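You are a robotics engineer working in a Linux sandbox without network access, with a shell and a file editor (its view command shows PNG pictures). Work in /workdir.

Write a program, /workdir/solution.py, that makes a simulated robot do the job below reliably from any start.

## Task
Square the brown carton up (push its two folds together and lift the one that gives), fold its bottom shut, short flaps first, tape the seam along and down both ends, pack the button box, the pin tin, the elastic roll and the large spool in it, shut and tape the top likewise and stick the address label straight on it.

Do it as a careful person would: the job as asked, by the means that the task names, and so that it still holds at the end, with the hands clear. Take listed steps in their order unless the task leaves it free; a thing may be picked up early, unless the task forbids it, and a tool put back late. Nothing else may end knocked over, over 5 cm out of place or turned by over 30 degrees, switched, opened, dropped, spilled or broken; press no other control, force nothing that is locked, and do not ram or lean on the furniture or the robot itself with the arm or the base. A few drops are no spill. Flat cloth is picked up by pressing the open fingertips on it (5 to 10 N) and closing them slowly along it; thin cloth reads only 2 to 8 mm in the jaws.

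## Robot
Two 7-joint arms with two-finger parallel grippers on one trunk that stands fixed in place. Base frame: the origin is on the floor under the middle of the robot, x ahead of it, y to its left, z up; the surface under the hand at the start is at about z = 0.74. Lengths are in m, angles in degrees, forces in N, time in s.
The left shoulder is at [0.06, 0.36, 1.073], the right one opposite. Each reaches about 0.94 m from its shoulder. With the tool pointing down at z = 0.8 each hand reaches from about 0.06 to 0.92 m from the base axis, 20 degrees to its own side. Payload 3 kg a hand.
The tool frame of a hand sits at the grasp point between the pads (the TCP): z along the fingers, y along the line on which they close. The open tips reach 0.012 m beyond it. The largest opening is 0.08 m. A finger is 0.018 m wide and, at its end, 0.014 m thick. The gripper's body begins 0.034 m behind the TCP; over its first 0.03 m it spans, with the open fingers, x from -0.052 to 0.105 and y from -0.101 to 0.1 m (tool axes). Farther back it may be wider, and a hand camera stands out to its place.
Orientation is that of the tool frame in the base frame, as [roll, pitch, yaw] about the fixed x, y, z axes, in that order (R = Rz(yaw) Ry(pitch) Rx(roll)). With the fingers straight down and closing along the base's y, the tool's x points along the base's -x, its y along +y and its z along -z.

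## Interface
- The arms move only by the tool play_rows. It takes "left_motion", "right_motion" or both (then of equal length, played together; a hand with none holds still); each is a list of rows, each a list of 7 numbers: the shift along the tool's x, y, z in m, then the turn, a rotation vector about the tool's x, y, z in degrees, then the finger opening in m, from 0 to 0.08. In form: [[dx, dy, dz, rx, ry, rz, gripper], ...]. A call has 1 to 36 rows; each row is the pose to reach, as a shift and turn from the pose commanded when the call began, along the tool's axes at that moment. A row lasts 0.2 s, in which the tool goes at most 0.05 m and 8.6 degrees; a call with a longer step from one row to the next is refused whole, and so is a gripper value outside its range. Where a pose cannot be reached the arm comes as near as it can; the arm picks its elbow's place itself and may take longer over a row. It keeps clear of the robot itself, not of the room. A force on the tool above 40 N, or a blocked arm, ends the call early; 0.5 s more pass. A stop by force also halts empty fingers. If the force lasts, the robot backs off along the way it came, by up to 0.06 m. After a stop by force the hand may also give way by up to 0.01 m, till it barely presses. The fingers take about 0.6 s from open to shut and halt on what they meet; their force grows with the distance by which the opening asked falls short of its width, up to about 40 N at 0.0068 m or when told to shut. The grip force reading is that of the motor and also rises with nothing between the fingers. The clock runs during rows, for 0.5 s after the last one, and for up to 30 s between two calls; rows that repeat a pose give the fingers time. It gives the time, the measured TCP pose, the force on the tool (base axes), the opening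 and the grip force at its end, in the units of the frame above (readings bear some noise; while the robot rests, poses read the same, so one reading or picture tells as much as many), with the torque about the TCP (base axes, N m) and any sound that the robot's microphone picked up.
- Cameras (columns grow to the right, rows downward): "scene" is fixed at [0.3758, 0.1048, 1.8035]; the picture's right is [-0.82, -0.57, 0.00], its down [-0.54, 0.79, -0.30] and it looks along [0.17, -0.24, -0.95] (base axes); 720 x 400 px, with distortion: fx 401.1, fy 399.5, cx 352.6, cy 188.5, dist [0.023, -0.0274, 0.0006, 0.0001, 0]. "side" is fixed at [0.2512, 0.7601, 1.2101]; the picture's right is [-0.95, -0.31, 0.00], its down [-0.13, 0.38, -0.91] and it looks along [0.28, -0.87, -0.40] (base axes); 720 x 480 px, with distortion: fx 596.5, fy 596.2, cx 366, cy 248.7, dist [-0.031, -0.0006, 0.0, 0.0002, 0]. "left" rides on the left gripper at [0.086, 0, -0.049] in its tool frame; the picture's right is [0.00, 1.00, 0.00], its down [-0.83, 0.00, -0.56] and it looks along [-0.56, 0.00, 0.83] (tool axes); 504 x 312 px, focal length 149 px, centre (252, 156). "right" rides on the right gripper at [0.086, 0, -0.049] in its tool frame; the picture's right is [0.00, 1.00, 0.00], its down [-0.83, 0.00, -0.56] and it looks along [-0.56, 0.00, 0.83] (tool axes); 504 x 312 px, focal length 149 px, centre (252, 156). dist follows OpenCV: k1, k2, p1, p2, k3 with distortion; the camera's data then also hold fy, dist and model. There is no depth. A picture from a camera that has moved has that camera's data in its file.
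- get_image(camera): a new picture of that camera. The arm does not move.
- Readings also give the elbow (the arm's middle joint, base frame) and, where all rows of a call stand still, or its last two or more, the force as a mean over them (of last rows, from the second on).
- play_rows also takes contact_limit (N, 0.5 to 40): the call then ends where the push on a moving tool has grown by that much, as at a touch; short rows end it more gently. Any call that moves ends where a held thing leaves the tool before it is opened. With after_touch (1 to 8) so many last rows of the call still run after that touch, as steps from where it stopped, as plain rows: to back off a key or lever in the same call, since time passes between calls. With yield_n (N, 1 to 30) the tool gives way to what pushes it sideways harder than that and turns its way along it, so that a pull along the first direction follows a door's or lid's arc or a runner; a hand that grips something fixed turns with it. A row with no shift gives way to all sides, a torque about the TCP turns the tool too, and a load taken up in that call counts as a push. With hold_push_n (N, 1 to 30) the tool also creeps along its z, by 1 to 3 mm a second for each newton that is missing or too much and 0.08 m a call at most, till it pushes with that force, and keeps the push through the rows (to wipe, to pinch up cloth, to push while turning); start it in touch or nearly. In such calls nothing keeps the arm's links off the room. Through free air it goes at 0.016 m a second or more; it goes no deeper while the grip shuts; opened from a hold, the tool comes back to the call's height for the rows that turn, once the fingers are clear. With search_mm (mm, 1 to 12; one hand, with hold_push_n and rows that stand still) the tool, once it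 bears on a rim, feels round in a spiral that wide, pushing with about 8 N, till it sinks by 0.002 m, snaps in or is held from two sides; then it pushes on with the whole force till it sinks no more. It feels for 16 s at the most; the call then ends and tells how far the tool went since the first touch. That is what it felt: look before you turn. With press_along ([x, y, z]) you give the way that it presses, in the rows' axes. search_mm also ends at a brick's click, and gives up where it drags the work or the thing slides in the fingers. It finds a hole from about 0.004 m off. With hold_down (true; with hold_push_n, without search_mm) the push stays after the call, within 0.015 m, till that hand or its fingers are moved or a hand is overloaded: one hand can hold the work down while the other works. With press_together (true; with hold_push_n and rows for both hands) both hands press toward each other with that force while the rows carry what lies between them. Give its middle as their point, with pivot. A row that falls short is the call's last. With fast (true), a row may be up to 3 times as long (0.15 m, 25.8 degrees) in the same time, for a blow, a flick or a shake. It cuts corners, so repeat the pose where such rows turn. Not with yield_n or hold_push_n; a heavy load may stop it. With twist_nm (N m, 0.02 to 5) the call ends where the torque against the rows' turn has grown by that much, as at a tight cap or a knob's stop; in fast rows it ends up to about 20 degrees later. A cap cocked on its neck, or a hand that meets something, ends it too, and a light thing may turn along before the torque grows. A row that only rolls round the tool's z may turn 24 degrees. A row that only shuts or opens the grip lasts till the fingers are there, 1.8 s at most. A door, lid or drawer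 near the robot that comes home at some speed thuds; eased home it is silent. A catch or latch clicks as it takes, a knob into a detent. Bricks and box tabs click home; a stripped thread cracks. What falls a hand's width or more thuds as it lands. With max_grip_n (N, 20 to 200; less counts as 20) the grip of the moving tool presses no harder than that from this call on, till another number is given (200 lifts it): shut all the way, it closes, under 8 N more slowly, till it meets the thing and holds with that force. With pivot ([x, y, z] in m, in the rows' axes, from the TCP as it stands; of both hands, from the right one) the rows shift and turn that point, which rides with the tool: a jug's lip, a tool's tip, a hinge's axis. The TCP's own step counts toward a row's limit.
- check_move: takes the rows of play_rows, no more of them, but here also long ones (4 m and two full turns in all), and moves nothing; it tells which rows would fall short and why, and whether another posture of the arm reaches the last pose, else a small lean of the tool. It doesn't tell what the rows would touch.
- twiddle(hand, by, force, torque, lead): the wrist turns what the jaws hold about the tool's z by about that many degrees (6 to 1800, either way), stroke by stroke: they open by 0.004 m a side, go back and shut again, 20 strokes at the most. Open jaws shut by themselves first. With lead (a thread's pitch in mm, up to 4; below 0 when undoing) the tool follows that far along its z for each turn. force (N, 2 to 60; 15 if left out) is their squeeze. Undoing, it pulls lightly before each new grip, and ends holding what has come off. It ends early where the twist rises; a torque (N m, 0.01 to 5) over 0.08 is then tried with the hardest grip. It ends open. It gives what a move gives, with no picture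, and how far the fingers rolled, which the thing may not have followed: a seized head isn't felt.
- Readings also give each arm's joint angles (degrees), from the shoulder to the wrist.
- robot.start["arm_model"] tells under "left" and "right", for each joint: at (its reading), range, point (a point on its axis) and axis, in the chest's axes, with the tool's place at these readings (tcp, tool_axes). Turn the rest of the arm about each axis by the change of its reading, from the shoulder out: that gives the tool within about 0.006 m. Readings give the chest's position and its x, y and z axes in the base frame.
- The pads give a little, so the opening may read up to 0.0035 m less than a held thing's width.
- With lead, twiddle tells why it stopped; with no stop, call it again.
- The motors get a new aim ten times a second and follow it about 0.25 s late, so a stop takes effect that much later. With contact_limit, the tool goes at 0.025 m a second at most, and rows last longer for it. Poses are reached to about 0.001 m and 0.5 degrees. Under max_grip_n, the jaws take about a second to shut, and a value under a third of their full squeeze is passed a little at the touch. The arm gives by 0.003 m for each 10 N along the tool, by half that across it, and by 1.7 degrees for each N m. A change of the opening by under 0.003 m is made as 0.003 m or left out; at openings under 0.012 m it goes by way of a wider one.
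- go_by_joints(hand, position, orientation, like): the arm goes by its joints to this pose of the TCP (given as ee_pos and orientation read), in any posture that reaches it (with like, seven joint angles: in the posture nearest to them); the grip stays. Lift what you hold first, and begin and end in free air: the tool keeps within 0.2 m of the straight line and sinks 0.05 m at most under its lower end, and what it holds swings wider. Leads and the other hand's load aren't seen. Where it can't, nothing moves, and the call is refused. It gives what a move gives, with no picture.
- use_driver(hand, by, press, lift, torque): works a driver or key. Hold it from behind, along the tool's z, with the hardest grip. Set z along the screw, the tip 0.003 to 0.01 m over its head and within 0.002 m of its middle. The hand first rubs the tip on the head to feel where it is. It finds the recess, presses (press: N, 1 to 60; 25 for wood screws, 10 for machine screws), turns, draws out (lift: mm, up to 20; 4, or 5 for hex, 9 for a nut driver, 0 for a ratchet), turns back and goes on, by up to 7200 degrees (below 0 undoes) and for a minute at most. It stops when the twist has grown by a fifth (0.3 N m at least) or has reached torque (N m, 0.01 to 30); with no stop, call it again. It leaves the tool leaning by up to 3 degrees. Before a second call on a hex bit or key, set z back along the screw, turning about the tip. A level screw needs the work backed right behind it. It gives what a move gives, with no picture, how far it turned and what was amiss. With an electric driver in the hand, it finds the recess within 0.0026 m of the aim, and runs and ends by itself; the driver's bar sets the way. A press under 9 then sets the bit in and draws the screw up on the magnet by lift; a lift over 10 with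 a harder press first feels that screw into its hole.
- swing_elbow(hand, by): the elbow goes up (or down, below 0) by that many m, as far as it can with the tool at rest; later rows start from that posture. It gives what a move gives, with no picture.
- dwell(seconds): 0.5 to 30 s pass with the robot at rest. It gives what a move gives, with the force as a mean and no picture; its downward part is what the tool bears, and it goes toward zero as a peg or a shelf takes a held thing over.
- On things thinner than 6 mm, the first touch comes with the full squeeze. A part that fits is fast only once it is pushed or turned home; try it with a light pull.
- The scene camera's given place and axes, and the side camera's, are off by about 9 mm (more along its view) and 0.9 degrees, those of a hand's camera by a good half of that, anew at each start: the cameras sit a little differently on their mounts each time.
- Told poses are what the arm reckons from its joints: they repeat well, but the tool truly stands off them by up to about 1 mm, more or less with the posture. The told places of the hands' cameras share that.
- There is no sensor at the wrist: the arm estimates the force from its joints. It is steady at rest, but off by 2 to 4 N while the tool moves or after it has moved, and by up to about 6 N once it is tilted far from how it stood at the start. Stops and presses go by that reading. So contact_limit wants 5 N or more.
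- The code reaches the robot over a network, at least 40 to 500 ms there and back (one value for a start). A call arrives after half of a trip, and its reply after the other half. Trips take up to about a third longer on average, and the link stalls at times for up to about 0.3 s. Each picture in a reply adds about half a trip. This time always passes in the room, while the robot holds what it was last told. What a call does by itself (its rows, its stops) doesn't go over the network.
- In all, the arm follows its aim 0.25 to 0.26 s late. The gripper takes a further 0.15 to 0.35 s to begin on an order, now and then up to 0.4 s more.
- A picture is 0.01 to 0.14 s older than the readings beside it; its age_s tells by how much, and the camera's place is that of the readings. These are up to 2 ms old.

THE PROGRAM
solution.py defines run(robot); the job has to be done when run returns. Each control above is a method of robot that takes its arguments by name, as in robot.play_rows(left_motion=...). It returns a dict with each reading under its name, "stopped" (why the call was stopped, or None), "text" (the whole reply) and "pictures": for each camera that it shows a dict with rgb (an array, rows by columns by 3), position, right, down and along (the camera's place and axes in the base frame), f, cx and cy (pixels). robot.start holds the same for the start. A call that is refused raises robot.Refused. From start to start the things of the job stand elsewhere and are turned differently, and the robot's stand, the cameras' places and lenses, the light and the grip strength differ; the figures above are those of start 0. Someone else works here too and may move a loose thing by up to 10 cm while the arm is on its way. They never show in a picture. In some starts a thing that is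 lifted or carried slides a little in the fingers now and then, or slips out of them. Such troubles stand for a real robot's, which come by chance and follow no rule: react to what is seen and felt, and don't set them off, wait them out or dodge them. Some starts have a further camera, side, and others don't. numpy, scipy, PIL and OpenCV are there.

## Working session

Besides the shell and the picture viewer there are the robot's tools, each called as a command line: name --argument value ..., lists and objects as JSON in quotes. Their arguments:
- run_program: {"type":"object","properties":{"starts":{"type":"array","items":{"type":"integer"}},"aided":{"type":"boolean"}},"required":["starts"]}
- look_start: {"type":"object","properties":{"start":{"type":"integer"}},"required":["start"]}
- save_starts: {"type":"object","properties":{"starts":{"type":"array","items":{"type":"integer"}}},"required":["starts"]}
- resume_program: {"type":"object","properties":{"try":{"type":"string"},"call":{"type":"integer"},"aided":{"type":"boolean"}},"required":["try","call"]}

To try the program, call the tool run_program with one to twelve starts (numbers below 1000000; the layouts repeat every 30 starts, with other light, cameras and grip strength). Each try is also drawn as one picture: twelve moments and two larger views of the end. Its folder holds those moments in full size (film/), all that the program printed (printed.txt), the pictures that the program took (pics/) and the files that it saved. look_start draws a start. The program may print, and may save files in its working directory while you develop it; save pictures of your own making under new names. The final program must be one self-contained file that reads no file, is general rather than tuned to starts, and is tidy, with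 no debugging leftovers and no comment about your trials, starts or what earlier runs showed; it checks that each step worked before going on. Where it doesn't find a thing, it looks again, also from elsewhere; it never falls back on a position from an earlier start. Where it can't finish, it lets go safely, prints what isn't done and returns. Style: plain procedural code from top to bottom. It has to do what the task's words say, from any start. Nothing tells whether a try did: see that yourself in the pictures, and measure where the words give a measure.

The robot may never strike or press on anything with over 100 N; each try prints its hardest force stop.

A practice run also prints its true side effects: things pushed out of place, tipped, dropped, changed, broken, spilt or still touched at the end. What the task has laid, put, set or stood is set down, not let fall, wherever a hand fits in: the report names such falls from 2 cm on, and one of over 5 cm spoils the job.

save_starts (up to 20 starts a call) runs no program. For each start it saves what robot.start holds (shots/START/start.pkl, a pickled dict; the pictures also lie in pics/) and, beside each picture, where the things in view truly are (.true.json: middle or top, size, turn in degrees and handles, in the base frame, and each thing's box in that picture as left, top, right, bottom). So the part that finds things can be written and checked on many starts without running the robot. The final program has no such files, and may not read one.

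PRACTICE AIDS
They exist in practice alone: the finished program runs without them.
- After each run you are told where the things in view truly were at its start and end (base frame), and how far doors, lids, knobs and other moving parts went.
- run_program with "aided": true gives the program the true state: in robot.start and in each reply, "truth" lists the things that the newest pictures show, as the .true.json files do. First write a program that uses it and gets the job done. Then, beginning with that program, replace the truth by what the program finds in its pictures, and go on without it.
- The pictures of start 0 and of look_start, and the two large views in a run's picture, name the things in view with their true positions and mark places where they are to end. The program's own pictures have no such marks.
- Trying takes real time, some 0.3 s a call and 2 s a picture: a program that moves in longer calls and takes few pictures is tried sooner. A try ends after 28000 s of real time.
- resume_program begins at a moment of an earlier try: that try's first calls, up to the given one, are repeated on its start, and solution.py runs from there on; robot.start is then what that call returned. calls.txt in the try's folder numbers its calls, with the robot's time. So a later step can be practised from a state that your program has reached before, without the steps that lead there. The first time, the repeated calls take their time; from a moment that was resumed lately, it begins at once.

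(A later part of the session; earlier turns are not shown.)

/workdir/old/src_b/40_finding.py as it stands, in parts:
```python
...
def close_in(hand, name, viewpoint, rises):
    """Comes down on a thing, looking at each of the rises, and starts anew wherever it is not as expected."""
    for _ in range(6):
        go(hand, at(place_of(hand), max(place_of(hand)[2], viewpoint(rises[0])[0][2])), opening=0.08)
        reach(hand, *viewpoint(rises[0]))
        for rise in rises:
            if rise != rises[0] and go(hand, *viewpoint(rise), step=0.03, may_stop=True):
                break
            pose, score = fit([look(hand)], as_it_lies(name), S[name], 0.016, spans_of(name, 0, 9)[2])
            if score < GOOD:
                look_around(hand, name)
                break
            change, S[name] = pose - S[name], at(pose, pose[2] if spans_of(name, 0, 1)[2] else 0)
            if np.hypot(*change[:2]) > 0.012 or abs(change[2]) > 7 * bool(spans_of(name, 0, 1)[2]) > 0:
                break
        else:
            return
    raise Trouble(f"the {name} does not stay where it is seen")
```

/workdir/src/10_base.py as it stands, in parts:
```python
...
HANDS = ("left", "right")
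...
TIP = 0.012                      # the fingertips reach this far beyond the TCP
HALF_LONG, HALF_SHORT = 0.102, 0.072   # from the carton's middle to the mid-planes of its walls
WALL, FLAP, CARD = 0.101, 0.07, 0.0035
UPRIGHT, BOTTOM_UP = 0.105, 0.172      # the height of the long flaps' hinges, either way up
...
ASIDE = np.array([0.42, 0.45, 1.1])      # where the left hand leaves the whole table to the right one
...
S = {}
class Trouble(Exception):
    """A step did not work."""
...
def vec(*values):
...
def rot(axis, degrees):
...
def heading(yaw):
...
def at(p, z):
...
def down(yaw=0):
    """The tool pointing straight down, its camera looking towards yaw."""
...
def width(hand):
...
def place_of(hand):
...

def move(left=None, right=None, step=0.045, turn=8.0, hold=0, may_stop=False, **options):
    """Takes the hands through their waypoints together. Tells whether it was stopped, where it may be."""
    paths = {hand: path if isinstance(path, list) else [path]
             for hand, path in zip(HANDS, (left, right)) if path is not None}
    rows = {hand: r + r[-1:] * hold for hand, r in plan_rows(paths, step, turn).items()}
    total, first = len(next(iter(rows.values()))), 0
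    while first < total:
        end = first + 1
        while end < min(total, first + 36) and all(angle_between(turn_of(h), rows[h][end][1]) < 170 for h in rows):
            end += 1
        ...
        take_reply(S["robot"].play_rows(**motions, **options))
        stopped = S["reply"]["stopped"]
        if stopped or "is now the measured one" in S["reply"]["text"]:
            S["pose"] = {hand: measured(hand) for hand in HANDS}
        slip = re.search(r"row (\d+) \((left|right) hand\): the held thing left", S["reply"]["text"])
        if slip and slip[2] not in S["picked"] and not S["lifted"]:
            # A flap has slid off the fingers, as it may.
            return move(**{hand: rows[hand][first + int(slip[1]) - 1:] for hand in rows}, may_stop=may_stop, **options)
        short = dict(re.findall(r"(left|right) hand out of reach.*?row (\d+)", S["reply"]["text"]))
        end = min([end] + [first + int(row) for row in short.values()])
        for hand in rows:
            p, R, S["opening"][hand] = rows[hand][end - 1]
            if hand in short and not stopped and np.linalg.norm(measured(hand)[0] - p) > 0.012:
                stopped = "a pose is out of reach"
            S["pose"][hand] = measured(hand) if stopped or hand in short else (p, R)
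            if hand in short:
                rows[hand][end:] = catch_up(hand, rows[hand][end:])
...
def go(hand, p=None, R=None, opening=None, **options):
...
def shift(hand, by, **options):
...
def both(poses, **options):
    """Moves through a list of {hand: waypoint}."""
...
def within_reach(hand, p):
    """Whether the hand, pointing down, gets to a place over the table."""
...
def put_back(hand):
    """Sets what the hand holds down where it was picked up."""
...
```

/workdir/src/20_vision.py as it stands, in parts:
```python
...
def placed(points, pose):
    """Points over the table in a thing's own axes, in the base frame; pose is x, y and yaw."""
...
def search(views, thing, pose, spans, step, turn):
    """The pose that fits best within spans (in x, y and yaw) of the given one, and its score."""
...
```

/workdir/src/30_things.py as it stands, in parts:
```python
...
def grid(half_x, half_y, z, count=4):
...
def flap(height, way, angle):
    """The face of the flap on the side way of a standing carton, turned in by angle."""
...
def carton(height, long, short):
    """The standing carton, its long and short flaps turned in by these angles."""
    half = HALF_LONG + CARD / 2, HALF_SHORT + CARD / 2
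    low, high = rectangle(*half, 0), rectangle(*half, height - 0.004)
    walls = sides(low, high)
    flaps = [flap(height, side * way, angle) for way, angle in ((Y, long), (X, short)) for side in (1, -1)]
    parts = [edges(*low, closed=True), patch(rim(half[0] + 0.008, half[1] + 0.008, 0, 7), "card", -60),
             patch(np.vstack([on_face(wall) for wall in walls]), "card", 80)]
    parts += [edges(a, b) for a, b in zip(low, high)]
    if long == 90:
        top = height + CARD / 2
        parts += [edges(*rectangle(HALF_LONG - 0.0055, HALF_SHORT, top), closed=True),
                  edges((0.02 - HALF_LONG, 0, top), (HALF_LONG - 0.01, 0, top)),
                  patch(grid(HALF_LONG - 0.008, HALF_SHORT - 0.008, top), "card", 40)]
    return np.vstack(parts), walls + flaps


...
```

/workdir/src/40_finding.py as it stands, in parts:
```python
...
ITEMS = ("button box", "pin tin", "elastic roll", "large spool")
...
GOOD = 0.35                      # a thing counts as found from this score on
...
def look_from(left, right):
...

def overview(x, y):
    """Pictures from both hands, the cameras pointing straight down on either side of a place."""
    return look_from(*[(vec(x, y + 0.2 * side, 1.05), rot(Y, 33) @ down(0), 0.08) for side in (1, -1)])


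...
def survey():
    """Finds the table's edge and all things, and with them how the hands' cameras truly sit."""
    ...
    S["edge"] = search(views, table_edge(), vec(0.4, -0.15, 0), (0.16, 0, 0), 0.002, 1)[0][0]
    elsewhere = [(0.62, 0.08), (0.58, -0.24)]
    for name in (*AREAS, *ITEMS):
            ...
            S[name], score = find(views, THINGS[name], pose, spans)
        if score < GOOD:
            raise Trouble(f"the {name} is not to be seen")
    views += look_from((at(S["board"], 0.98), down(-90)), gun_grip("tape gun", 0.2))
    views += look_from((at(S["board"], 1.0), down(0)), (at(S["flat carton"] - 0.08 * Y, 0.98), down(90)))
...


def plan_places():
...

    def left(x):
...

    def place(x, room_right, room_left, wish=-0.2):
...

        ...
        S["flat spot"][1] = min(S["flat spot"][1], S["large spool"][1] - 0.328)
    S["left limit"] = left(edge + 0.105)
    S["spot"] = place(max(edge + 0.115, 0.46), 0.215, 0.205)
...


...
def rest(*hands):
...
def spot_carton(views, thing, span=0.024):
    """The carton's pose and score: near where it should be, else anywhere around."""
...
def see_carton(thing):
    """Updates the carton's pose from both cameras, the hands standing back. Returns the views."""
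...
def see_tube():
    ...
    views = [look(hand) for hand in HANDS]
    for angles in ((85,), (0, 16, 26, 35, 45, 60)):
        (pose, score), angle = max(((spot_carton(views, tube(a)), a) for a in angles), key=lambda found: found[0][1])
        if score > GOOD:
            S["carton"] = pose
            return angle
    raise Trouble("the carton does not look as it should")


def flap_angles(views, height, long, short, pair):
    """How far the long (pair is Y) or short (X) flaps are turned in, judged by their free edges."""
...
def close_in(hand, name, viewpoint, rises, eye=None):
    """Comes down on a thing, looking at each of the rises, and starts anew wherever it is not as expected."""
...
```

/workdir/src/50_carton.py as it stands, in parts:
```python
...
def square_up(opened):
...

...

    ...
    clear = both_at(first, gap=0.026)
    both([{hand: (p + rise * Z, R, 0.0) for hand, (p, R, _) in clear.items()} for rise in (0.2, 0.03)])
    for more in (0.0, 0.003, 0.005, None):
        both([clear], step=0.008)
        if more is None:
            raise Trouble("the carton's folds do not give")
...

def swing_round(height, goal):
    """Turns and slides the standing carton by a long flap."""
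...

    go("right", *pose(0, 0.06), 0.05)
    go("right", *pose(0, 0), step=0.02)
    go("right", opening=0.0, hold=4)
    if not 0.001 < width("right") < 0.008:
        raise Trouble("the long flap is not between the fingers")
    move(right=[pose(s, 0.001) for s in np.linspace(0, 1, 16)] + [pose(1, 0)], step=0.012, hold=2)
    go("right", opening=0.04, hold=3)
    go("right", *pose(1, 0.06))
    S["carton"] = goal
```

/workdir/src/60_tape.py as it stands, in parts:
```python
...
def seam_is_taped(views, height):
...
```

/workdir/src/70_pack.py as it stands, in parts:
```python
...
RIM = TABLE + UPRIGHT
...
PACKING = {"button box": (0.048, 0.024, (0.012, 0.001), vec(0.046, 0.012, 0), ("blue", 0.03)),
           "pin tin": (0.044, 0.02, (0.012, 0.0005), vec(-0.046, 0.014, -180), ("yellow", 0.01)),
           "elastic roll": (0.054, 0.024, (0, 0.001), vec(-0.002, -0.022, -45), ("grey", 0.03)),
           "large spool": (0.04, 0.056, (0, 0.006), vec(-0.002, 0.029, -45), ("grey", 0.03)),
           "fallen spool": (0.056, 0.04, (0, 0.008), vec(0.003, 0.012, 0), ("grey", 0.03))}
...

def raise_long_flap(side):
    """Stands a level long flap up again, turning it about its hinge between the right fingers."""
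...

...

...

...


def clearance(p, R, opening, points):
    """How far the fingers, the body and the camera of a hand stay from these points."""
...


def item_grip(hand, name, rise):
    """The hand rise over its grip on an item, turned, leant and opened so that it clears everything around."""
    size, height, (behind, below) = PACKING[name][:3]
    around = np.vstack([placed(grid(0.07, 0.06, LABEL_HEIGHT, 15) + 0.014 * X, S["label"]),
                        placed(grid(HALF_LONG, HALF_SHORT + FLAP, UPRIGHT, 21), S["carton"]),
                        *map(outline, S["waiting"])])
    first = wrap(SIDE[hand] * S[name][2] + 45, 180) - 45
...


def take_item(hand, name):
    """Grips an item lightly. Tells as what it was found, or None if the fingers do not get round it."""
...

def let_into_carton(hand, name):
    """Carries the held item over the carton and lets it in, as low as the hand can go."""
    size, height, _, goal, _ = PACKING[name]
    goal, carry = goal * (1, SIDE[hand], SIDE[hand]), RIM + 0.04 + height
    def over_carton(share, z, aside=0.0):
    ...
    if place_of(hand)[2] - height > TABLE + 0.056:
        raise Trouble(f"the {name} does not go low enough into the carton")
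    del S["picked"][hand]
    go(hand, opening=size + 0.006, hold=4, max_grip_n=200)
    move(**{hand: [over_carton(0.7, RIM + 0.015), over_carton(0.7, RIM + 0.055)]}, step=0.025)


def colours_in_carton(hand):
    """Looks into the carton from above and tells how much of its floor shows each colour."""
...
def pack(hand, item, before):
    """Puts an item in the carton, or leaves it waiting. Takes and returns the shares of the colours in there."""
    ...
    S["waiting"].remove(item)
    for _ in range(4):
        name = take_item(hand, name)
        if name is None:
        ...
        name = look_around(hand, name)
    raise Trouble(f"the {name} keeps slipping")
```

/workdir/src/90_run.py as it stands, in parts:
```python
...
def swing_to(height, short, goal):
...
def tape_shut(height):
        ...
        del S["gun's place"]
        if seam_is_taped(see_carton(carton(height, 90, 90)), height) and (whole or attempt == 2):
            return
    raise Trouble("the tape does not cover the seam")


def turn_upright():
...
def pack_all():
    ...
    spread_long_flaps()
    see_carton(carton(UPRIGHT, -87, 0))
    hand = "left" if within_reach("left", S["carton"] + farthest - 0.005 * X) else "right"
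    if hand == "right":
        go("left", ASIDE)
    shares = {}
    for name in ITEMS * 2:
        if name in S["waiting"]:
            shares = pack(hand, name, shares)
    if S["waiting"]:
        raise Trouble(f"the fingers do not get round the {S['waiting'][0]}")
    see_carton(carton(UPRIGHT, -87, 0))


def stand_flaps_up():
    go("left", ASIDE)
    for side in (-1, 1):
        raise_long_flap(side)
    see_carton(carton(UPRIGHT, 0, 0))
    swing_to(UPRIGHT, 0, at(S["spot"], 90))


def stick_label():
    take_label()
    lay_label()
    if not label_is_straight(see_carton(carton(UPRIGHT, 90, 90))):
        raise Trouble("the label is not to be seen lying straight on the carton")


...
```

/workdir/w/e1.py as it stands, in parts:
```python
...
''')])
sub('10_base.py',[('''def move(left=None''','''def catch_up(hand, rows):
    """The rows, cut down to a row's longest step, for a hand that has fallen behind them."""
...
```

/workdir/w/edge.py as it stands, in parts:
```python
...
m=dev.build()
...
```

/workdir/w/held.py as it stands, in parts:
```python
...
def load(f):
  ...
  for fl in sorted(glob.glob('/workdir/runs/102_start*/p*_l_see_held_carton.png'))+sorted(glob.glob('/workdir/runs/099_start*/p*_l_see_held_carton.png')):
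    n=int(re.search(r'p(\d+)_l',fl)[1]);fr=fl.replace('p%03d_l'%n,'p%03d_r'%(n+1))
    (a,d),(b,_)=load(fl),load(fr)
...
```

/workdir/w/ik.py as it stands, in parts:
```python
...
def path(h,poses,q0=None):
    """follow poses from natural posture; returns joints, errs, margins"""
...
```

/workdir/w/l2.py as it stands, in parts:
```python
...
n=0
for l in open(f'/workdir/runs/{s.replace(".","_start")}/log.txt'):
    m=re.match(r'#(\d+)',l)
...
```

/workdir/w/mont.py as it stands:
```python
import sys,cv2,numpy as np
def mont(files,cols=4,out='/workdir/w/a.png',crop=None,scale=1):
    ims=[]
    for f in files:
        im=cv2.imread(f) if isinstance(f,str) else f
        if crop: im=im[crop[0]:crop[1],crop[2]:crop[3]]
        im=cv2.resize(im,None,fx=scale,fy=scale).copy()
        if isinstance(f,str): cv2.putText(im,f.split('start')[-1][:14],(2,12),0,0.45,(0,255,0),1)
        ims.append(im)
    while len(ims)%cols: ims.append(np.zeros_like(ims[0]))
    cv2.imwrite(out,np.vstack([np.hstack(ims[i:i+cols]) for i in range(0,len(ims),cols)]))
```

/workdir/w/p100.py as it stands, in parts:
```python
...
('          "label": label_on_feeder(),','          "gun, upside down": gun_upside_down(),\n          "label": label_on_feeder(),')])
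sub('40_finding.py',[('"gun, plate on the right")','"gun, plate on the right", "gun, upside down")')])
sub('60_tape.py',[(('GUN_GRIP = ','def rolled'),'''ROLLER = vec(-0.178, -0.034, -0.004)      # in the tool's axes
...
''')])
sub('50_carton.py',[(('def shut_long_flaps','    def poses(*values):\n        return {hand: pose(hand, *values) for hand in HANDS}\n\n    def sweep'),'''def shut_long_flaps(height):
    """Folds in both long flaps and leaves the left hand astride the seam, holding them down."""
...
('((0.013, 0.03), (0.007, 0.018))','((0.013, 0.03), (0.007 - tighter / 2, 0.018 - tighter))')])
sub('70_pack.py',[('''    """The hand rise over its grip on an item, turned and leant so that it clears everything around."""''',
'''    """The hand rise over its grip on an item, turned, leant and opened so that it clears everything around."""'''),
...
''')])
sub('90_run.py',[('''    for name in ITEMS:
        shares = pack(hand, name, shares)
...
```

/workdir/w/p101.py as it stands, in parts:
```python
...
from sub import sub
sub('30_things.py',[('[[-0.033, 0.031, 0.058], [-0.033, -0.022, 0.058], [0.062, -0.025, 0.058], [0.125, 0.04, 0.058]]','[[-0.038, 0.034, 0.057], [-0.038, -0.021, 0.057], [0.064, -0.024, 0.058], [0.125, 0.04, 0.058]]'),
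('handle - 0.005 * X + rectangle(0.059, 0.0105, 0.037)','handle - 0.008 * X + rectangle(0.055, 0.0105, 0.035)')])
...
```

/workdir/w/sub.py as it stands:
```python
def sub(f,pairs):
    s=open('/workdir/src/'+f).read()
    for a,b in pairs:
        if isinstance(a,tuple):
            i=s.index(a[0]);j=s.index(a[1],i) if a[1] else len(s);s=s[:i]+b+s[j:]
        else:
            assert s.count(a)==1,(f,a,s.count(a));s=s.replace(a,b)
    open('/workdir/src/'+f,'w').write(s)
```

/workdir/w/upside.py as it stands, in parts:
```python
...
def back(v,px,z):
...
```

```bash
cd /workdir; python w/l2.py 104.88 465 474 | cut -c1-150; python w/l2.py 104.48 209 363 | grep -v "rest:\|reach:\|look_around:\|close_in:\|colours_in_carton:" | grep "!!\|VAL\|take_item.*w[1-6][0-9].[0-9]/\|FIT.*find\|let_into_carton:1557" | cut -c1-150; python -c "
import sys;sys.path.insert(0,'w')
from mont import mont;import glob
f=sorted(glob.glob('runs/104_start88/p*trouble*png'))[:1]+sorted(glob.glob('runs/104_start48/p*trouble*png'))[:1]+sorted(glob.glob('runs/104_start92/p0*_l_*png'))[1:5];print(f)
mont(f,3)"
```

```text
#465 reach:233 L[.557 .192 .949] F[0 0 0] w79.9
#466 close_in:948 L[.557 .191 .951] F[0 -1 -1] w79.9
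  FIT label still_there [ .607  .159 -32.84 ] s=.64 err=-1.7,.6,.2°
#468 close_in:948 L[.557 .191 .891] F[0 0 1] w79.9
  FIT label still_there [ .607  .159 -32.89 ] s=.69 err=-1.8,.7,.1°
#470 take_label:1615 L[.557 .191 .941] F[0 0 -1] w79.9
#471 reach:233 L[.503 .226 .935] F[-1 0 -1] w79.9
#472 take_label:1619 L[.536 .205 .835] F[-1 1 0] w58.0
#473 take_label:1620 L[.569 .183 .835] F[-1 1 -1] w58.0
#474 take_label:1621 L[.57 .182 .836] F[0 0 2] w.4/28 !! stopped in row 2 (left hand): 40 N
#227 take_item:1533 L[.6 .267 .771] F[-1 0 2] w46.7/21
#231 let_into_carton:1555 L[.598 -.18 .811] F[-2 0 3] w46.7/20 !! stopped in row 10 (left hand): the force on the tool changed by as much as was asked
  VAL colours_in_carton {'blue': .122, 'yellow': .0, 'grey': .006}
#244 take_item:1533 L[.52 .265 .768] F[-1 -1 0] w44.5/20
#246 let_into_carton:1551 L[.52 .264 .885] F[-1 0 0] w29.6 !! stopped in row 5 (left hand): the held thing left the tool
  VAL colours_in_carton {'blue': .122, 'yellow': .0, 'grey': .022}
  FIT pin tin find [.889 .047 4.902] s=.32 err=383.7,-214.6,47.9°
  FIT pin tin find [ .506  .261 174.112] s=.61 err=1.0,-1.1,1.1°
  FIT pin tin find [.559 .232 -5.9 ] s=.73 err=.1,-.7,.1°
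#276 take_item:1533 L[.572 .232 .767] F[-1 1 2] w44.6/20
#278 let_into_carton:1551 L[.519 -.056 .905] F[0 1 1] w.0/15 !! heard: thud | stopped in row 17 (left hand): the held thing left the tool
  VAL colours_in_carton {'blue': .135, 'yellow': .0, 'grey': .013}
  FIT pin tin find [.892 -.276 4.966] s=.36 err=387.2,-259.0,38.0°
  FIT pin tin find [.506 -.018 3.698] s=.45 err=.8,-1.1,.7°
#296 take_item:1532 L[.487 -.018 .772] F[-1 0 1] w63.6 !! stopped in row 5 (left hand): the force on the tool changed by as much as was asked; the com
#304 take_item:1532 L[.492 -.018 .772] F[1 0 1] w63.6 !! stopped in row 5 (left hand): the force on the tool changed by as much as was asked; the comm
#313 take_item:1533 L[.612 .179 .771] F[-2 0 2] w52.8/20
#317 let_into_carton:1555 L[.55 -.216 .826] F[-2 0 1] w52.8/20 !! stopped in row 5 (left hand): the force on the tool changed by as much as was asked;
  VAL colours_in_carton {'blue': .047, 'yellow': .0, 'grey': .154}
#331 take_item:1533 L[.509 .176 .798] F[-2 0 1] w39.1/20
#335 let_into_carton:1555 L[.549 -.166 .821] F[-1 0 0] w4.3/20 !! stopped in row 7 (left hand): the force on the tool changed by as much as was asked;
#336 let_into_carton:1555 L[.549 -.165 .817] F[-2 0 2] w39.3/21 !! stopped in row 6 (left hand): the force on the tool changed by as much as was asked
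  VAL colours_in_carton {'blue': .048, 'yellow': .0, 'grey': .162}
#348 take_item:1532 L[.496 -.022 .808] F[-2 0 2] w63.3 !! stopped in row 2 (left hand): 46 N
#357 take_item:1533 L[.489 -.02 .76 ] F[-2 2 0] w44.5/21
#362 let_into_carton:1555 L[.509 -.184 .836] F[-1 -2 2] w33.6/20 !! stopped in row 5 (left hand): the held thing left the tool
#363 let_into_carton:1555 L[.509 -.184 .836] F[1 -1 0] w33.3/21 !! stopped in row 4 (left hand): the force on the tool changed by as much as was asked
['runs/104_start88/p475_l_trouble.png', 'runs/104_start48/p364_l_trouble.png', 'runs/104_start92/p005_l_look_from.png', 'runs/104_start92/p008_l_look_from.png', 'runs/104_start92/p011_l_look_from.png', 'runs/104_start92/p014_l_look_from.png']
```

View /workdir/w/a.png

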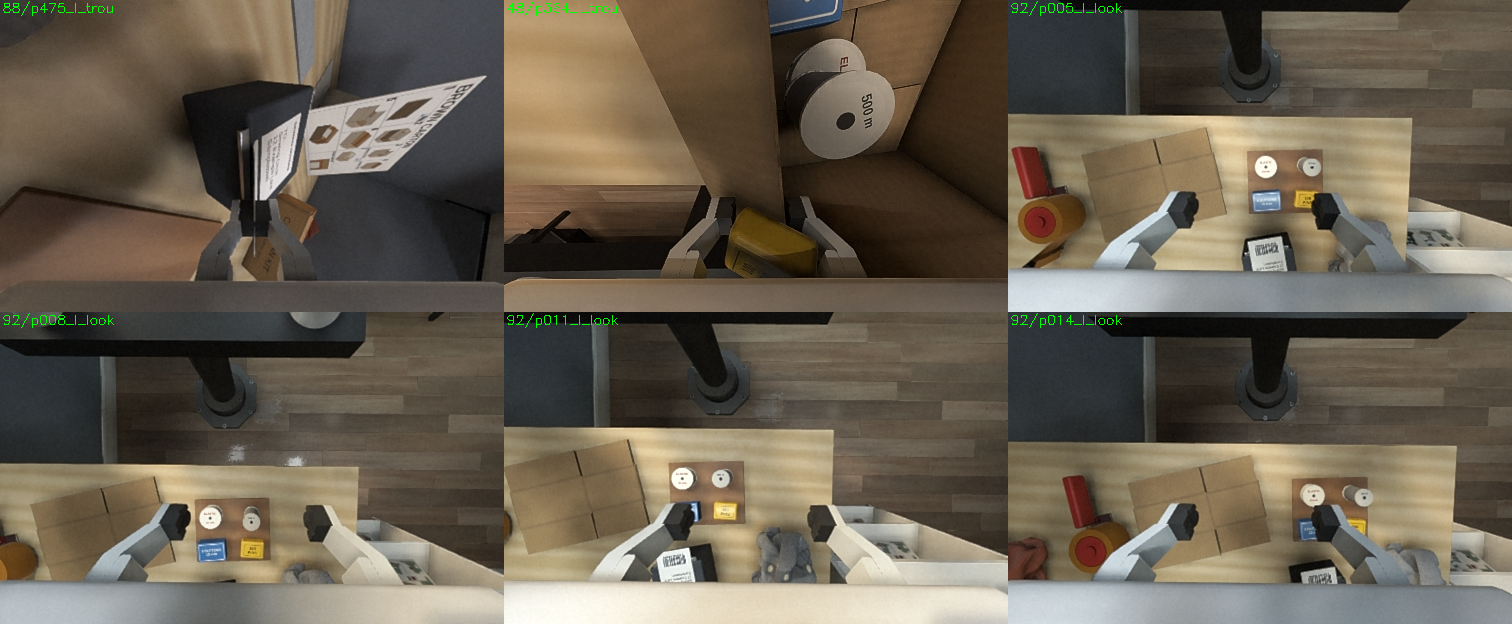

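```bash
cd /workdir; cat > /tmp/e.py <<'E'
import sys;sys.path.insert(0,'/workdir/w')
from sub import sub
sub('30_things.py',[('''    """The standing carton, its long and short flaps turned in by these angles."""''','''    """The standing carton, its long and short flaps turned in by these angles; long may be one for each flap."""'''),
('''    flaps = [flap(height, side * way, angle) for way, angle in ((Y, long), (X, short)) for side in (1, -1)]
''','''    flaps = [flap(height, way, angle) for way, angle in zip((Y, -Y, X, -X), (*np.broadcast_to(long, 2), short, short))]
'''),('    if long == 90:','    if np.min(long) == 90:')])
E
python /tmp/e.py; cat > w/fa.py <<'E'
from held import *
for d in sorted(glob.glob('/workdir/runs/104_start*')+glob.glob('/workdir/runs/102_start6[134]')):
    L=open(d+'/log.txt').read();cp={int(a):int(b) for a,b in re.findall(r'checkpoint (\d+) (\d+)',L)}
    if 7 not in cp: continue
    fs=[f for f in sorted(glob.glob(d+'/p*_l_see_carton.png')) if cp[7]-2<=int(re.search(r'p(\d+)_l',f)[1])][:2];o=d[-3:]
    for k,fl in enumerate(fs):
        n=int(re.search(r'p(\d+)_l',fl)[1])
        try: (a,da),(b,db)=load(fl),load(fl.replace('p%03d_l'%n,'p%03d_r'%(n+1)))
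        except Exception: continue
        V=[a,b];prior=(-87,-12)[k];pose,s=m.spot_carton(V,m.carton(m.UPRIGHT,prior,0));m.S['carton']=pose
        T={**da['truth'],**db['truth']};t=[T.get(f'brown carton {x} top flap',{}).get('now',0) for x in('front','back')]
        o+=f' | s{s:.2f} {m.flap_angles(V,m.UPRIGHT,prior,0,m.Y)} true {np.round(t)}'
    print(o)
E
cd w; python fa.py; grep -h "FIT label find" ../runs/10[24]_start*/log.txt | sed -E 's/.*\[ *([0-9.]+) .*s=([0-9.]+).*err.*/\1:\2/' | sort | tr '\n' ' '; grep -h -A1 "square_up:10[23][0-9] R" ../runs/10[24]_start*/log.txt >/dev/null; for f in ../runs/10[24]_start*/log.txt; do grep -B1 "checkpoint 2" $f | grep -o "s=[0-9.]*"; done | sort | tr '\n' ' '
```

```text
t61 | s0.46 [-88 -90] true [-87. -88.] | s0.55 [-12 -14] true [-12. -12.]
t63 | s0.45 [-88 -88] true [-88. -88.] | s0.55 [-16 -14] true [-12. -12.]
t64 | s0.43 [-90 -88] true [-90. -88.] | s0.54 [-12 -14] true [-12. -12.]
102 | s0.48 [-88 -88] true [-87. -88.] | s0.53 [-14 -14] true [-12. -12.]
103 | s0.49 [-94 -82] true [-95. -82.]
106 | s0.46 [-94 -84] true [-95. -83.] | s0.53 [-72 -14] true [-73. -12.]
t59 | s0.55 [-86 -90] true [-86. -89.] | s0.62 [-12 -14] true [-12. -12.]
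t88 | s0.48 [-88 -90] true [-88. -89.] | s0.58 [-12 -14] true [-12. -12.]
t90 | s0.54 [-90 -88] true [-90. -86.] | s0.62 [-16 -14] true [-12. -12.]
t95 | s0.47 [-90 -88] true [-89. -88.] | s0.55 [-16 -16] true [-12. -13.]
t97 | s0.55 [-88 -88] true [-88. -88.] | s0.62 [-14 -12] true [-12. -12.]
0.609:0.60 0.624:0.61 0.64:0.61 0.704:0.48 0.708:0.48 0.717:0.53 0.727:0.63 0.728:0.50 0.733:0.20 0.738:0.60 0.779:0.58 0.779:0.59 0.783:0.47 0.797:0.57 0.805:0.54 0.805:0.54 0.818:0.58 0.821:0.34 0.821:0.35 0.827:0.43 0.82:0.53 0.832:0.38 0.834:0.51 0.841:0.46 s=0.36 s=0.50 s=0.52 s=0.54 s=0.54 s=0.55 s=0.55 s=0.55 s=0.55 s=0.56 s=0.56 s=0.56 s=0.56 s=0.57 s=0.57 s=0.57 s=0.58 s=0.58 s=0.61 s=0.61 
```

```bash
cd /workdir; cat > /tmp/e.py <<'E'
import sys;sys.path.insert(0,'/workdir/w')
from sub import sub
sub('10_base.py',[('may_stop=False, **options):\n    """Takes the hands through their waypoints together. Tells whether it was stopped, where it may be."""',
'may_stop=False, knocked=False, **options):\n    """Takes the hands through their waypoints together. Tells whether it was stopped, where it may be."""'),
('''        short = dict(re.findall(''','''        knock = re.search(r"row (\\d+) \\((left|right) hand\\): the force on the tool passed", stopped or "")
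        if knock and not may_stop and not knocked:
            ahead = {hand: rows[hand][min(first + int(knock[1]), end) - 1:] for hand in rows}
            if np.linalg.norm(ahead[knock[2]][0][0] - place_of(knock[2])) < 0.012:
                # The hand has not had to back off, so it was a brief knock: it goes on once, slowly.
                return move(**ahead, step=0.003, turn=3, hold=hold, knocked=True, **options)
        short = dict(re.findall(''')])
sub('50_carton.py',[('''    both([{hand: (p + rise * Z, R, 0.0) for hand, (p, R, _) in clear.items()} for rise in (0.2, 0.03)])
    for more in (0.0, 0.003, 0.005, None):
        both([clear], step=0.008)
''','''    above = [{hand: (p + rise * Z, R, 0.0) for hand, (p, R, _) in clear.items()} for rise in (0.2, 0.03, 0.004)]
    both(above[:2])
    for more in (0.0, 0.003, 0.005, None):
        both(above[2:], step=0.008)
        both([clear], step=0.001)
'''),
(('def swing_round(height, goal):','    go("right", *pose(0, 0.06), 0.05)'),'''def swing_round(height, goal, way=Y):
    """Turns and slides the standing carton by its upright flap on the side way."""
    def pose(share, rise):
        now = S["carton"] + (goal - S["carton"]) * share
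        grip = way * (HALF_LONG, HALF_SHORT, 0) + (height + FLAP - 0.014 + rise) * Z
        return placed(grip, now), down(now[2] + 90 * abs(way[0]))

'''),
('''        raise Trouble("the long flap is not between the fingers")
    move(right=[pose(s, 0.001) for s in np.linspace(0, 1, 16)] + [pose(1, 0)], step=0.012, hold=2)
    go("right", opening=0.04, hold=3)
    go("right", *pose(1, 0.06))
    S["carton"] = goal
''','''        goal = S["carton"]
    move(right=[pose(s, 0.001) for s in np.linspace(0, 1, 16)] + [pose(1, 0)], step=0.012, hold=2)
    go("right", opening=0.04, hold=3)
    go("right", *pose(1, 0.06))
    S["carton"] = goal
'''),
('''    go("right", opening=0.0, hold=4)
    if not 0.001 < width("right") < 0.008:
        goal''','''    go("right", opening=0.0, hold=4)
    if not 0.001 < width("right") < 0.008:       # the flap is not between the fingers
        goal''')])
sub('40_finding.py',[('''def overview(x, y):
    """Pictures from both hands, the cameras pointing straight down on either side of a place."""
    return look_from(*[(vec(x, y + 0.2 * side, 1.05), rot(Y, 33) @ down(0), 0.08) for side in (1, -1)])''',
'''def overview(x, y, tilt=33, apart=0.2):
    """Pictures from both hands, on either side of a place. At the usual tilt the cameras point straight down."""
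    return look_from(*[(vec(x, y + apart * side, 1.05), rot(Y, tilt) @ down(0), 0.08) for side in (1, -1)])'''),
('elsewhere = [(0.62, 0.08), (0.58, -0.24)]','elsewhere = [(S["edge"] + 0.2, -0.02, 12, 0.16), (0.58, -0.24, 20)]'),
('''        if score < GOOD:
            raise Trouble(f"the {name} is not to be seen")
    views += look_from((at(S["board"], 0.98)''','''        if score < GOOD - 0.06:
            raise Trouble(f"the {name} is not to be seen")
    views += look_from((at(S["board"], 0.98)'''),
('''    for angles in ((85,), (0, 16, 26, 35, 45, 60)):''','''    for angles, enough in (((85,), GOOD + 0.1), ((0, 16, 26, 35, 45, 60, 85), GOOD)):'''),
('''        if score > GOOD:
            S["carton"] = pose
            return angle''','''        if score > enough:
            S["carton"] = pose
            return angle'''),
('''    S["left limit"] = left(edge + 0.105)''','''    S["left limit"], S["right limit"] = left(edge + 0.105), right''')])
sub('70_pack.py',[(('def raise_long_flap(side):','def clearance('),'''def raise_long_flap(side, lying):
    """Stands a long flap up again from the angle at which it lies, turning it between the right fingers."""
    hinge, yaw = placed(vec(0.03, side * (HALF_SHORT - 0.004), UPRIGHT), S["carton"]), S["carton"][2]

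    def way(angle):
        return rot(heading(yaw), side * angle) @ Z

    def gap(angle, lean):
        return 0.025 * np.tan(np.radians(lean - angle))

    def pose(angle, lean, depth):
        """The flap's edge on the outer finger, depth from its tip; angle and lean count inwards from the upright."""
        p = hinge + FLAP * way(angle) + (TIP - depth) * way(lean) + gap(angle, lean) / 2 * way(lean + 90)
        return p, rot(heading(yaw), side * lean) @ down(yaw)

    lean = np.clip(lying + 55, -38, 0)
    over = pose(lying, lean, -0.1)
    move(right=[(at(over[0], 1.0), None, 0.066), over, pose(lying, lean, -0.015)])
    go("right", *pose(lying, lean, 0.026), step=0.012)
    go("right", opening=min(gap(lying, lean) + CARD, 0.066), hold=2)
    move(right=[pose(lean - np.degrees(np.arctan((g - CARD) / 0.025)), lean, 0.023) + (g,)
                for g in np.arange(0.013, min(gap(lying, lean), 0.064), 0.004)[::-1]], step=0.003)
    go("right", *pose(lean, lean, 0.021), 0.0, step=0.004, hold=3)
    if 0.001 < width("right") < 0.008:
        move(right=[pose(a, a, 0.021) for a in np.linspace(lean, 28, 7)[1:]], turn=5, hold=20, may_stop=True)
        move(right=[pose(a, a, 0.021) for a in (15, 0, -12)])
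        lean = -12
    go("right", opening=0.04, hold=2)
    go("right", *pose(lean, lean, -0.08))


'''),
('''def item_grip(hand, name, rise):''','''def open_top():
    return placed(grid(HALF_LONG, HALF_SHORT + FLAP, UPRIGHT, 21), S["carton"])


def item_grip(hand, name, rise):'''),
('''S["label"]),
                        placed(grid(HALF_LONG, HALF_SHORT + FLAP, UPRIGHT, 21), S["carton"]),
                        *map''','''S["label"]), open_top(),
                        *map'''),
(('def take_item(hand, name):','def let_into_carton'),'''def see_open_carton(hand):
    """Updates the pose of the carton that this hand packs, and leaves it room for that."""
    see_carton(carton(UPRIGHT, -87, 0))
    if hand == "right":
        go("left", ASIDE)


def slide_open_carton(hand, y):
    rest(*HANDS)
    swing_round(UPRIGHT, vec(S["carton"][0], y, S["carton"][2]), -X)
    see_open_carton(hand)


def make_room(hand, name):
    """Slides the carton aside where an item has come to lie too near it for the hand."""
    y = S["carton"][1]
    aside = max(y - 0.09 * np.sign(S[name][1] - y), S["right limit"] + 0.095)
    if clearance(*item_grip(hand, name, 0), open_top()) < -0.004 and abs(aside - y) > 0.02:
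        slide_open_carton(hand, aside)


def grip_item(hand, name):
    """Comes down on an item and grips it lightly. Tells whether it is held; if not, the fingers are clear again."""
    go(hand, *item_grip(hand, name, 0.03), step=0.012, hold=2, may_stop=True)
    if not go(hand, *item_grip(hand, name, 0), step=0.006, hold=1, contact_limit=8, may_stop=True):
        go(hand, opening=0.0, hold=6, max_grip_n=20)
        if abs(width(hand) - PACKING[name][0]) < 0.007:
            S["picked"][hand] = S["pose"][hand]
            return True
        go(hand, opening=item_grip(hand, name, 0)[2], hold=4)
    shift(hand, 0.1 * Z)
    return False


def take_item(hand, name):
    """Finds an item and grips it. Tells as what it was found, or None if the fingers do not get round it."""
    for _ in range(2):
        make_room(hand, name)
        name = close_in(hand, name, lambda name, rise: item_grip(hand, name, rise)[:2], (0.135, 0.045))
        if grip_item(hand, name):
            return name
        see_open_carton(hand)
    return None


'''),
('''    """Carries the held item over the carton and lets it in, as low as the hand can go."""''','''    """Carries the held item over the carton and lets it in, as low as the hand can go; else it takes it back."""'''),
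('''        raise Trouble(f"the {name} does not go low enough into the carton")
''','''        move(**{hand: [(at(place_of(hand), carry), None), (at(S["picked"][hand][0], carry), None)]}, step=0.025)
        put_back(hand)
        see_open_carton(hand)
        return False
'''),
('''over_carton(0.7, RIM + 0.055)]}, step=0.025)
''','''over_carton(0.7, RIM + 0.055)]}, step=0.025)
    return True
'''),
('''    for _ in range(4):
        name = take_item''','''    for _ in range(6):
        name = take_item'''),
('''            let_into_carton(hand, name)
            return colours_in_carton(hand)
''','''            if let_into_carton(hand, name):
                return colours_in_carton(hand)
            continue
'''),
('raise Trouble(f"the {name} keeps slipping")','raise Trouble(f"the {name} does not get into the carton")')])
sub('90_run.py',[(('    see_carton(carton(UPRIGHT, -87, 0))\n    hand =','def stick_label'),'''    hand = "left" if within_reach("left", S["carton"] + farthest - 0.005 * X) else "right"
    see_open_carton(hand)
    y, shares = S["carton"][1], {}
    for name in ITEMS * 2:
        if name in S["waiting"]:
            shares = pack(hand, name, shares)
    if S["waiting"]:
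        raise Trouble(f"the fingers do not get round the {S['waiting'][0]}")
    if abs(S["carton"][1] - y) > 0.03:
        slide_open_carton(hand, y)


def stand_flaps_up():
    angles = vec(-87, -87)
    for _ in range(6):
        angles = flap_angles(see_carton(carton(UPRIGHT, angles, 0)), UPRIGHT, angles, 0, Y)
        if angles.min() > -30:
            return swing_to(UPRIGHT, 0, at(S["spot"], 90))
        go("left", ASIDE)
        which = int(angles[1] <= -30)
        raise_long_flap(1 - 2 * which, angles[which])
        angles[which] = -12
    raise Trouble("the long flaps do not stand up")


'''),
('''        if seam_is_taped(see_carton(carton(height, 90, 90)), height) and (whole or attempt == 2):
            return
''','''        if seam_is_taped(see_carton(carton(height, 90, 90)), height) and (whole or attempt == 2):
            if not whole:
                print("The seam is taped, but no strip ran down both ends in one piece.")
            return
''')])
E
python /tmp/e.py; python w/lint.py | tail -1; python w/l2.py 104.88 138 150 g | grep -v "L\[" | cut -c1-210
```

```text
[] 1876 lines
#140 tape_seam:1429 R[.309 -.242 1.049] F[1 -3 7] w22.0/29 !! heard: rip, rip, rip, rip ~gun[.349,-.239,1.044]/11/90
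#141 tape_seam:1431 R[.244 -.254 .952] F[-2 -2 0] w23.4/29 !! the right upper arm leant on something, up to 21 N | heard: snap, rip ~gun[.294,-.249,.96]/11/90
#142 roll:1378 R[.253 -.253 .96 ] F[-8 -5 -2] w23.4/29 !! heard: rip ~gun[.304,-.248,.965]/11/90
#143 roll:1378 R[.253 -.253 .948] F[-2 -3 2] w23.4/28 !! heard: rip ~gun[.304,-.248,.953]/11/90
#144 roll:1381 R[.254 -.253 .948] F[-5 -4 1] w23.4/28
#145 roll:1381 R[.255 -.253 .947] F[-5 -4 0] w23.4/29 ~gun[.306,-.247,.952]/11/90
#146 roll:1381 R[.257 -.252 .948] F[-5 -5 0] w23.4/29 ~gun[.308,-.247,.952]/11/90
#147 roll:1381 R[.258 -.252 .948] F[-8 -4 -2] w23.4/28
#148 roll:1378 R[.259 -.252 .935] F[-4 -6 3] w23.4/29 ~gun[.309,-.246,.94]/11/90
#149 roll:1381 R[.26 -.252 .935] F[-6 -6 1] w23.4/29
#150 roll:1378 R[.26 -.252 .923] F[-5 -5 0] w23.4/29 ~gun[.31,-.246,.928]/11/90
```

```bash
cd /workdir; ls; wc -l src/*.py; cat solution.py; python w/lint.py | tail -3; cat src/90_run.py
```

```text
old
pics
runs
shots
solution.py
src
start0
w
  272 src/10_base.py
  290 src/20_vision.py
  175 src/30_things.py
  216 src/40_finding.py
  255 src/50_carton.py
  232 src/60_tape.py
  192 src/70_pack.py
   68 src/80_label.py
  159 src/90_run.py
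 1859 total
import sys;sys.path.insert(0,'/workdir/w');import full
def run(robot): full.go_on(robot,fix=False)
unused floor colours_in_carton
unused far take_label
[] 1876 lines
# ---------------------------------------------------------------- the job

def find_things():
    survey()
    plan_places()


def open_carton():
    rest("left")
    for _ in range(5):
        drag_flat()
        see_carton(THINGS["flat carton"])
        off = S["carton"] - S["flat spot"]
        if np.hypot(*off[:2]) < 0.02 and abs(off[2]) < 3.5:
            break
    else:
        raise Trouble("the flat carton does not slide to its place")
    opened = 0
    for _ in range(3):
        square_up(opened)
        opened = see_tube()
        if opened > 70:
            return
    raise Trouble("the carton does not stay square")


def turn_bottom_up():
    tip_over(HALF_LONG + CARD / 2, (-0.02, 0.042), -25, (0.0735, 0.155, 0.1205))
    S["carton"] = at(S["carton"], 90)
    see_carton(carton(BOTTOM_UP, 0, 0))


def swing_to(height, short, goal):
    for _ in range(3):
        swing_round(height, goal)
        see_carton(carton(height, 0, short))
        off = S["carton"] - goal
        if np.hypot(*off[:2]) < 0.012 and abs(off[2]) < 6:
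            return
    raise Trouble("the carton does not slide to its place")


def fold_shut(height, square_x):
    fold_short_flaps(height)
    see_carton(carton(height, 0, 50))
    for _ in range(3):
        crease_short_flaps(height)
        views = see_carton(carton(height, 0, 85))
        if flap_angles(views, height, 0, 85, X).min() >= 78:
            break
    else:
        raise Trouble("the short flaps do not stay down")
    swing_to(height, 85, taping_place(square_x))
    shut_long_flaps(height)


def tape_shut(height):
    for attempt in range(3):
        if attempt:
            shut_long_flaps(height)
        bring_gun(height)
        whole = False
        try:
            whole = tape_seam(height)
            put_back("right")
        except Lost:
            find_lost_gun()
            take_gun()
            put_back("right")
        del S["gun's place"]
        if seam_is_taped(see_carton(carton(height, 90, 90)), height) and (whole or attempt == 2):
            if not whole:
                print("The seam is taped, but no strip ran down both ends in one piece.")
            return
    raise Trouble("the tape does not cover the seam")


def turn_upright():
    tip_over(HALF_SHORT + CARD / 2, (-0.02, 0.02), -25, (0.1205, 0.172, 0.104))
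    tip_over(HALF_SHORT + CARD / 2, (-0.03, 0.02), -80, (0.104, 0.132, 0.0535))
    see_carton(carton(UPRIGHT, 0, 0))


def pack_all():
    farthest = PACKING["button box"][3]
    if not within_reach("left", S["carton"] + farthest) and within_reach("left", S["pack spot"] + farthest):
        swing_to(UPRIGHT, 0, S["pack spot"])
    spread_long_flaps()
    hand = "left" if within_reach("left", S["carton"] + farthest - 0.005 * X) else "right"
    see_open_carton(hand)
    y, shares = S["carton"][1], {}
    for name in ITEMS * 2:
        if name in S["waiting"]:
            shares = pack(hand, name, shares)
    if S["waiting"]:
        raise Trouble(f"the fingers do not get round the {S['waiting'][0]}")
    if abs(S["carton"][1] - y) > 0.03:
        slide_open_carton(hand, y)


def stand_flaps_up():
    angles = vec(-87, -87)
    for _ in range(6):
        angles = flap_angles(see_carton(carton(UPRIGHT, angles, 0)), UPRIGHT, angles, 0, Y)
        if angles.min() > -30:
            return swing_to(UPRIGHT, 0, at(S["spot"], 90))
        go("left", ASIDE)
        which = int(angles[1] <= -30)
        raise_long_flap(1 - 2 * which, angles[which])
        angles[which] = -12
    raise Trouble("the long flaps do not stand up")


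def stick_label():
    take_label()
    lay_label()
    if not label_is_straight(see_carton(carton(UPRIGHT, 90, 90))):
        raise Trouble("the label is not to be seen lying straight on the carton")


def let_go():
    """Sets down what the hands hold, opens them and lifts them clear."""
    if S["lifted"]:
        move(**{hand: (place_of(hand) - 0.15 * Z, None) for hand in HANDS}, step=0.004, contact_limit=8, may_stop=True)
        move(**{hand: (place_of(hand) + 0.04 * SIDE[hand] * Y, None) for hand in HANDS}, step=0.005, may_stop=True)
    for hand in HANDS:
        if hand not in S["picked"]:
            go(hand, opening=max(width(hand), 0.03), hold=3, may_stop=True)
        go(hand, at(place_of(hand), max(place_of(hand)[2], 1.03)), step=0.02, may_stop=True)
    for hand in list(S["picked"]):
        go(hand, at(S["picked"][hand][0], 1.0), S["picked"][hand][1], step=0.02)
        put_back(hand)


STEPS = (("finding the things", find_things),
         ("squaring the carton up", open_carton),
         ("turning it bottom up", turn_bottom_up),
         ("folding its bottom shut", lambda: fold_shut(BOTTOM_UP, 0.601)),
         ("taping its bottom", lambda: tape_shut(BOTTOM_UP)),
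         ("turning it upright", turn_upright),
         ("packing", pack_all),
         ("standing its flaps up", stand_flaps_up),
         ("folding its top shut", lambda: fold_shut(UPRIGHT, 0.579)),
         ("taping its top", lambda: tape_shut(UPRIGHT)),
         ("labelling", stick_label))


def run(robot):
    begin(robot)
    for done, (_, step) in enumerate(STEPS):
        try:
            step()
        except (Trouble, robot.Refused) as trouble:
            print(f"Stopped: {trouble}. Not done: {', '.join(name for name, _ in STEPS[done:])}.")
            try:
                let_go()
            except (Trouble, robot.Refused) as trouble:
                print(f"The hands could not be cleared: {trouble}.")
            return
```

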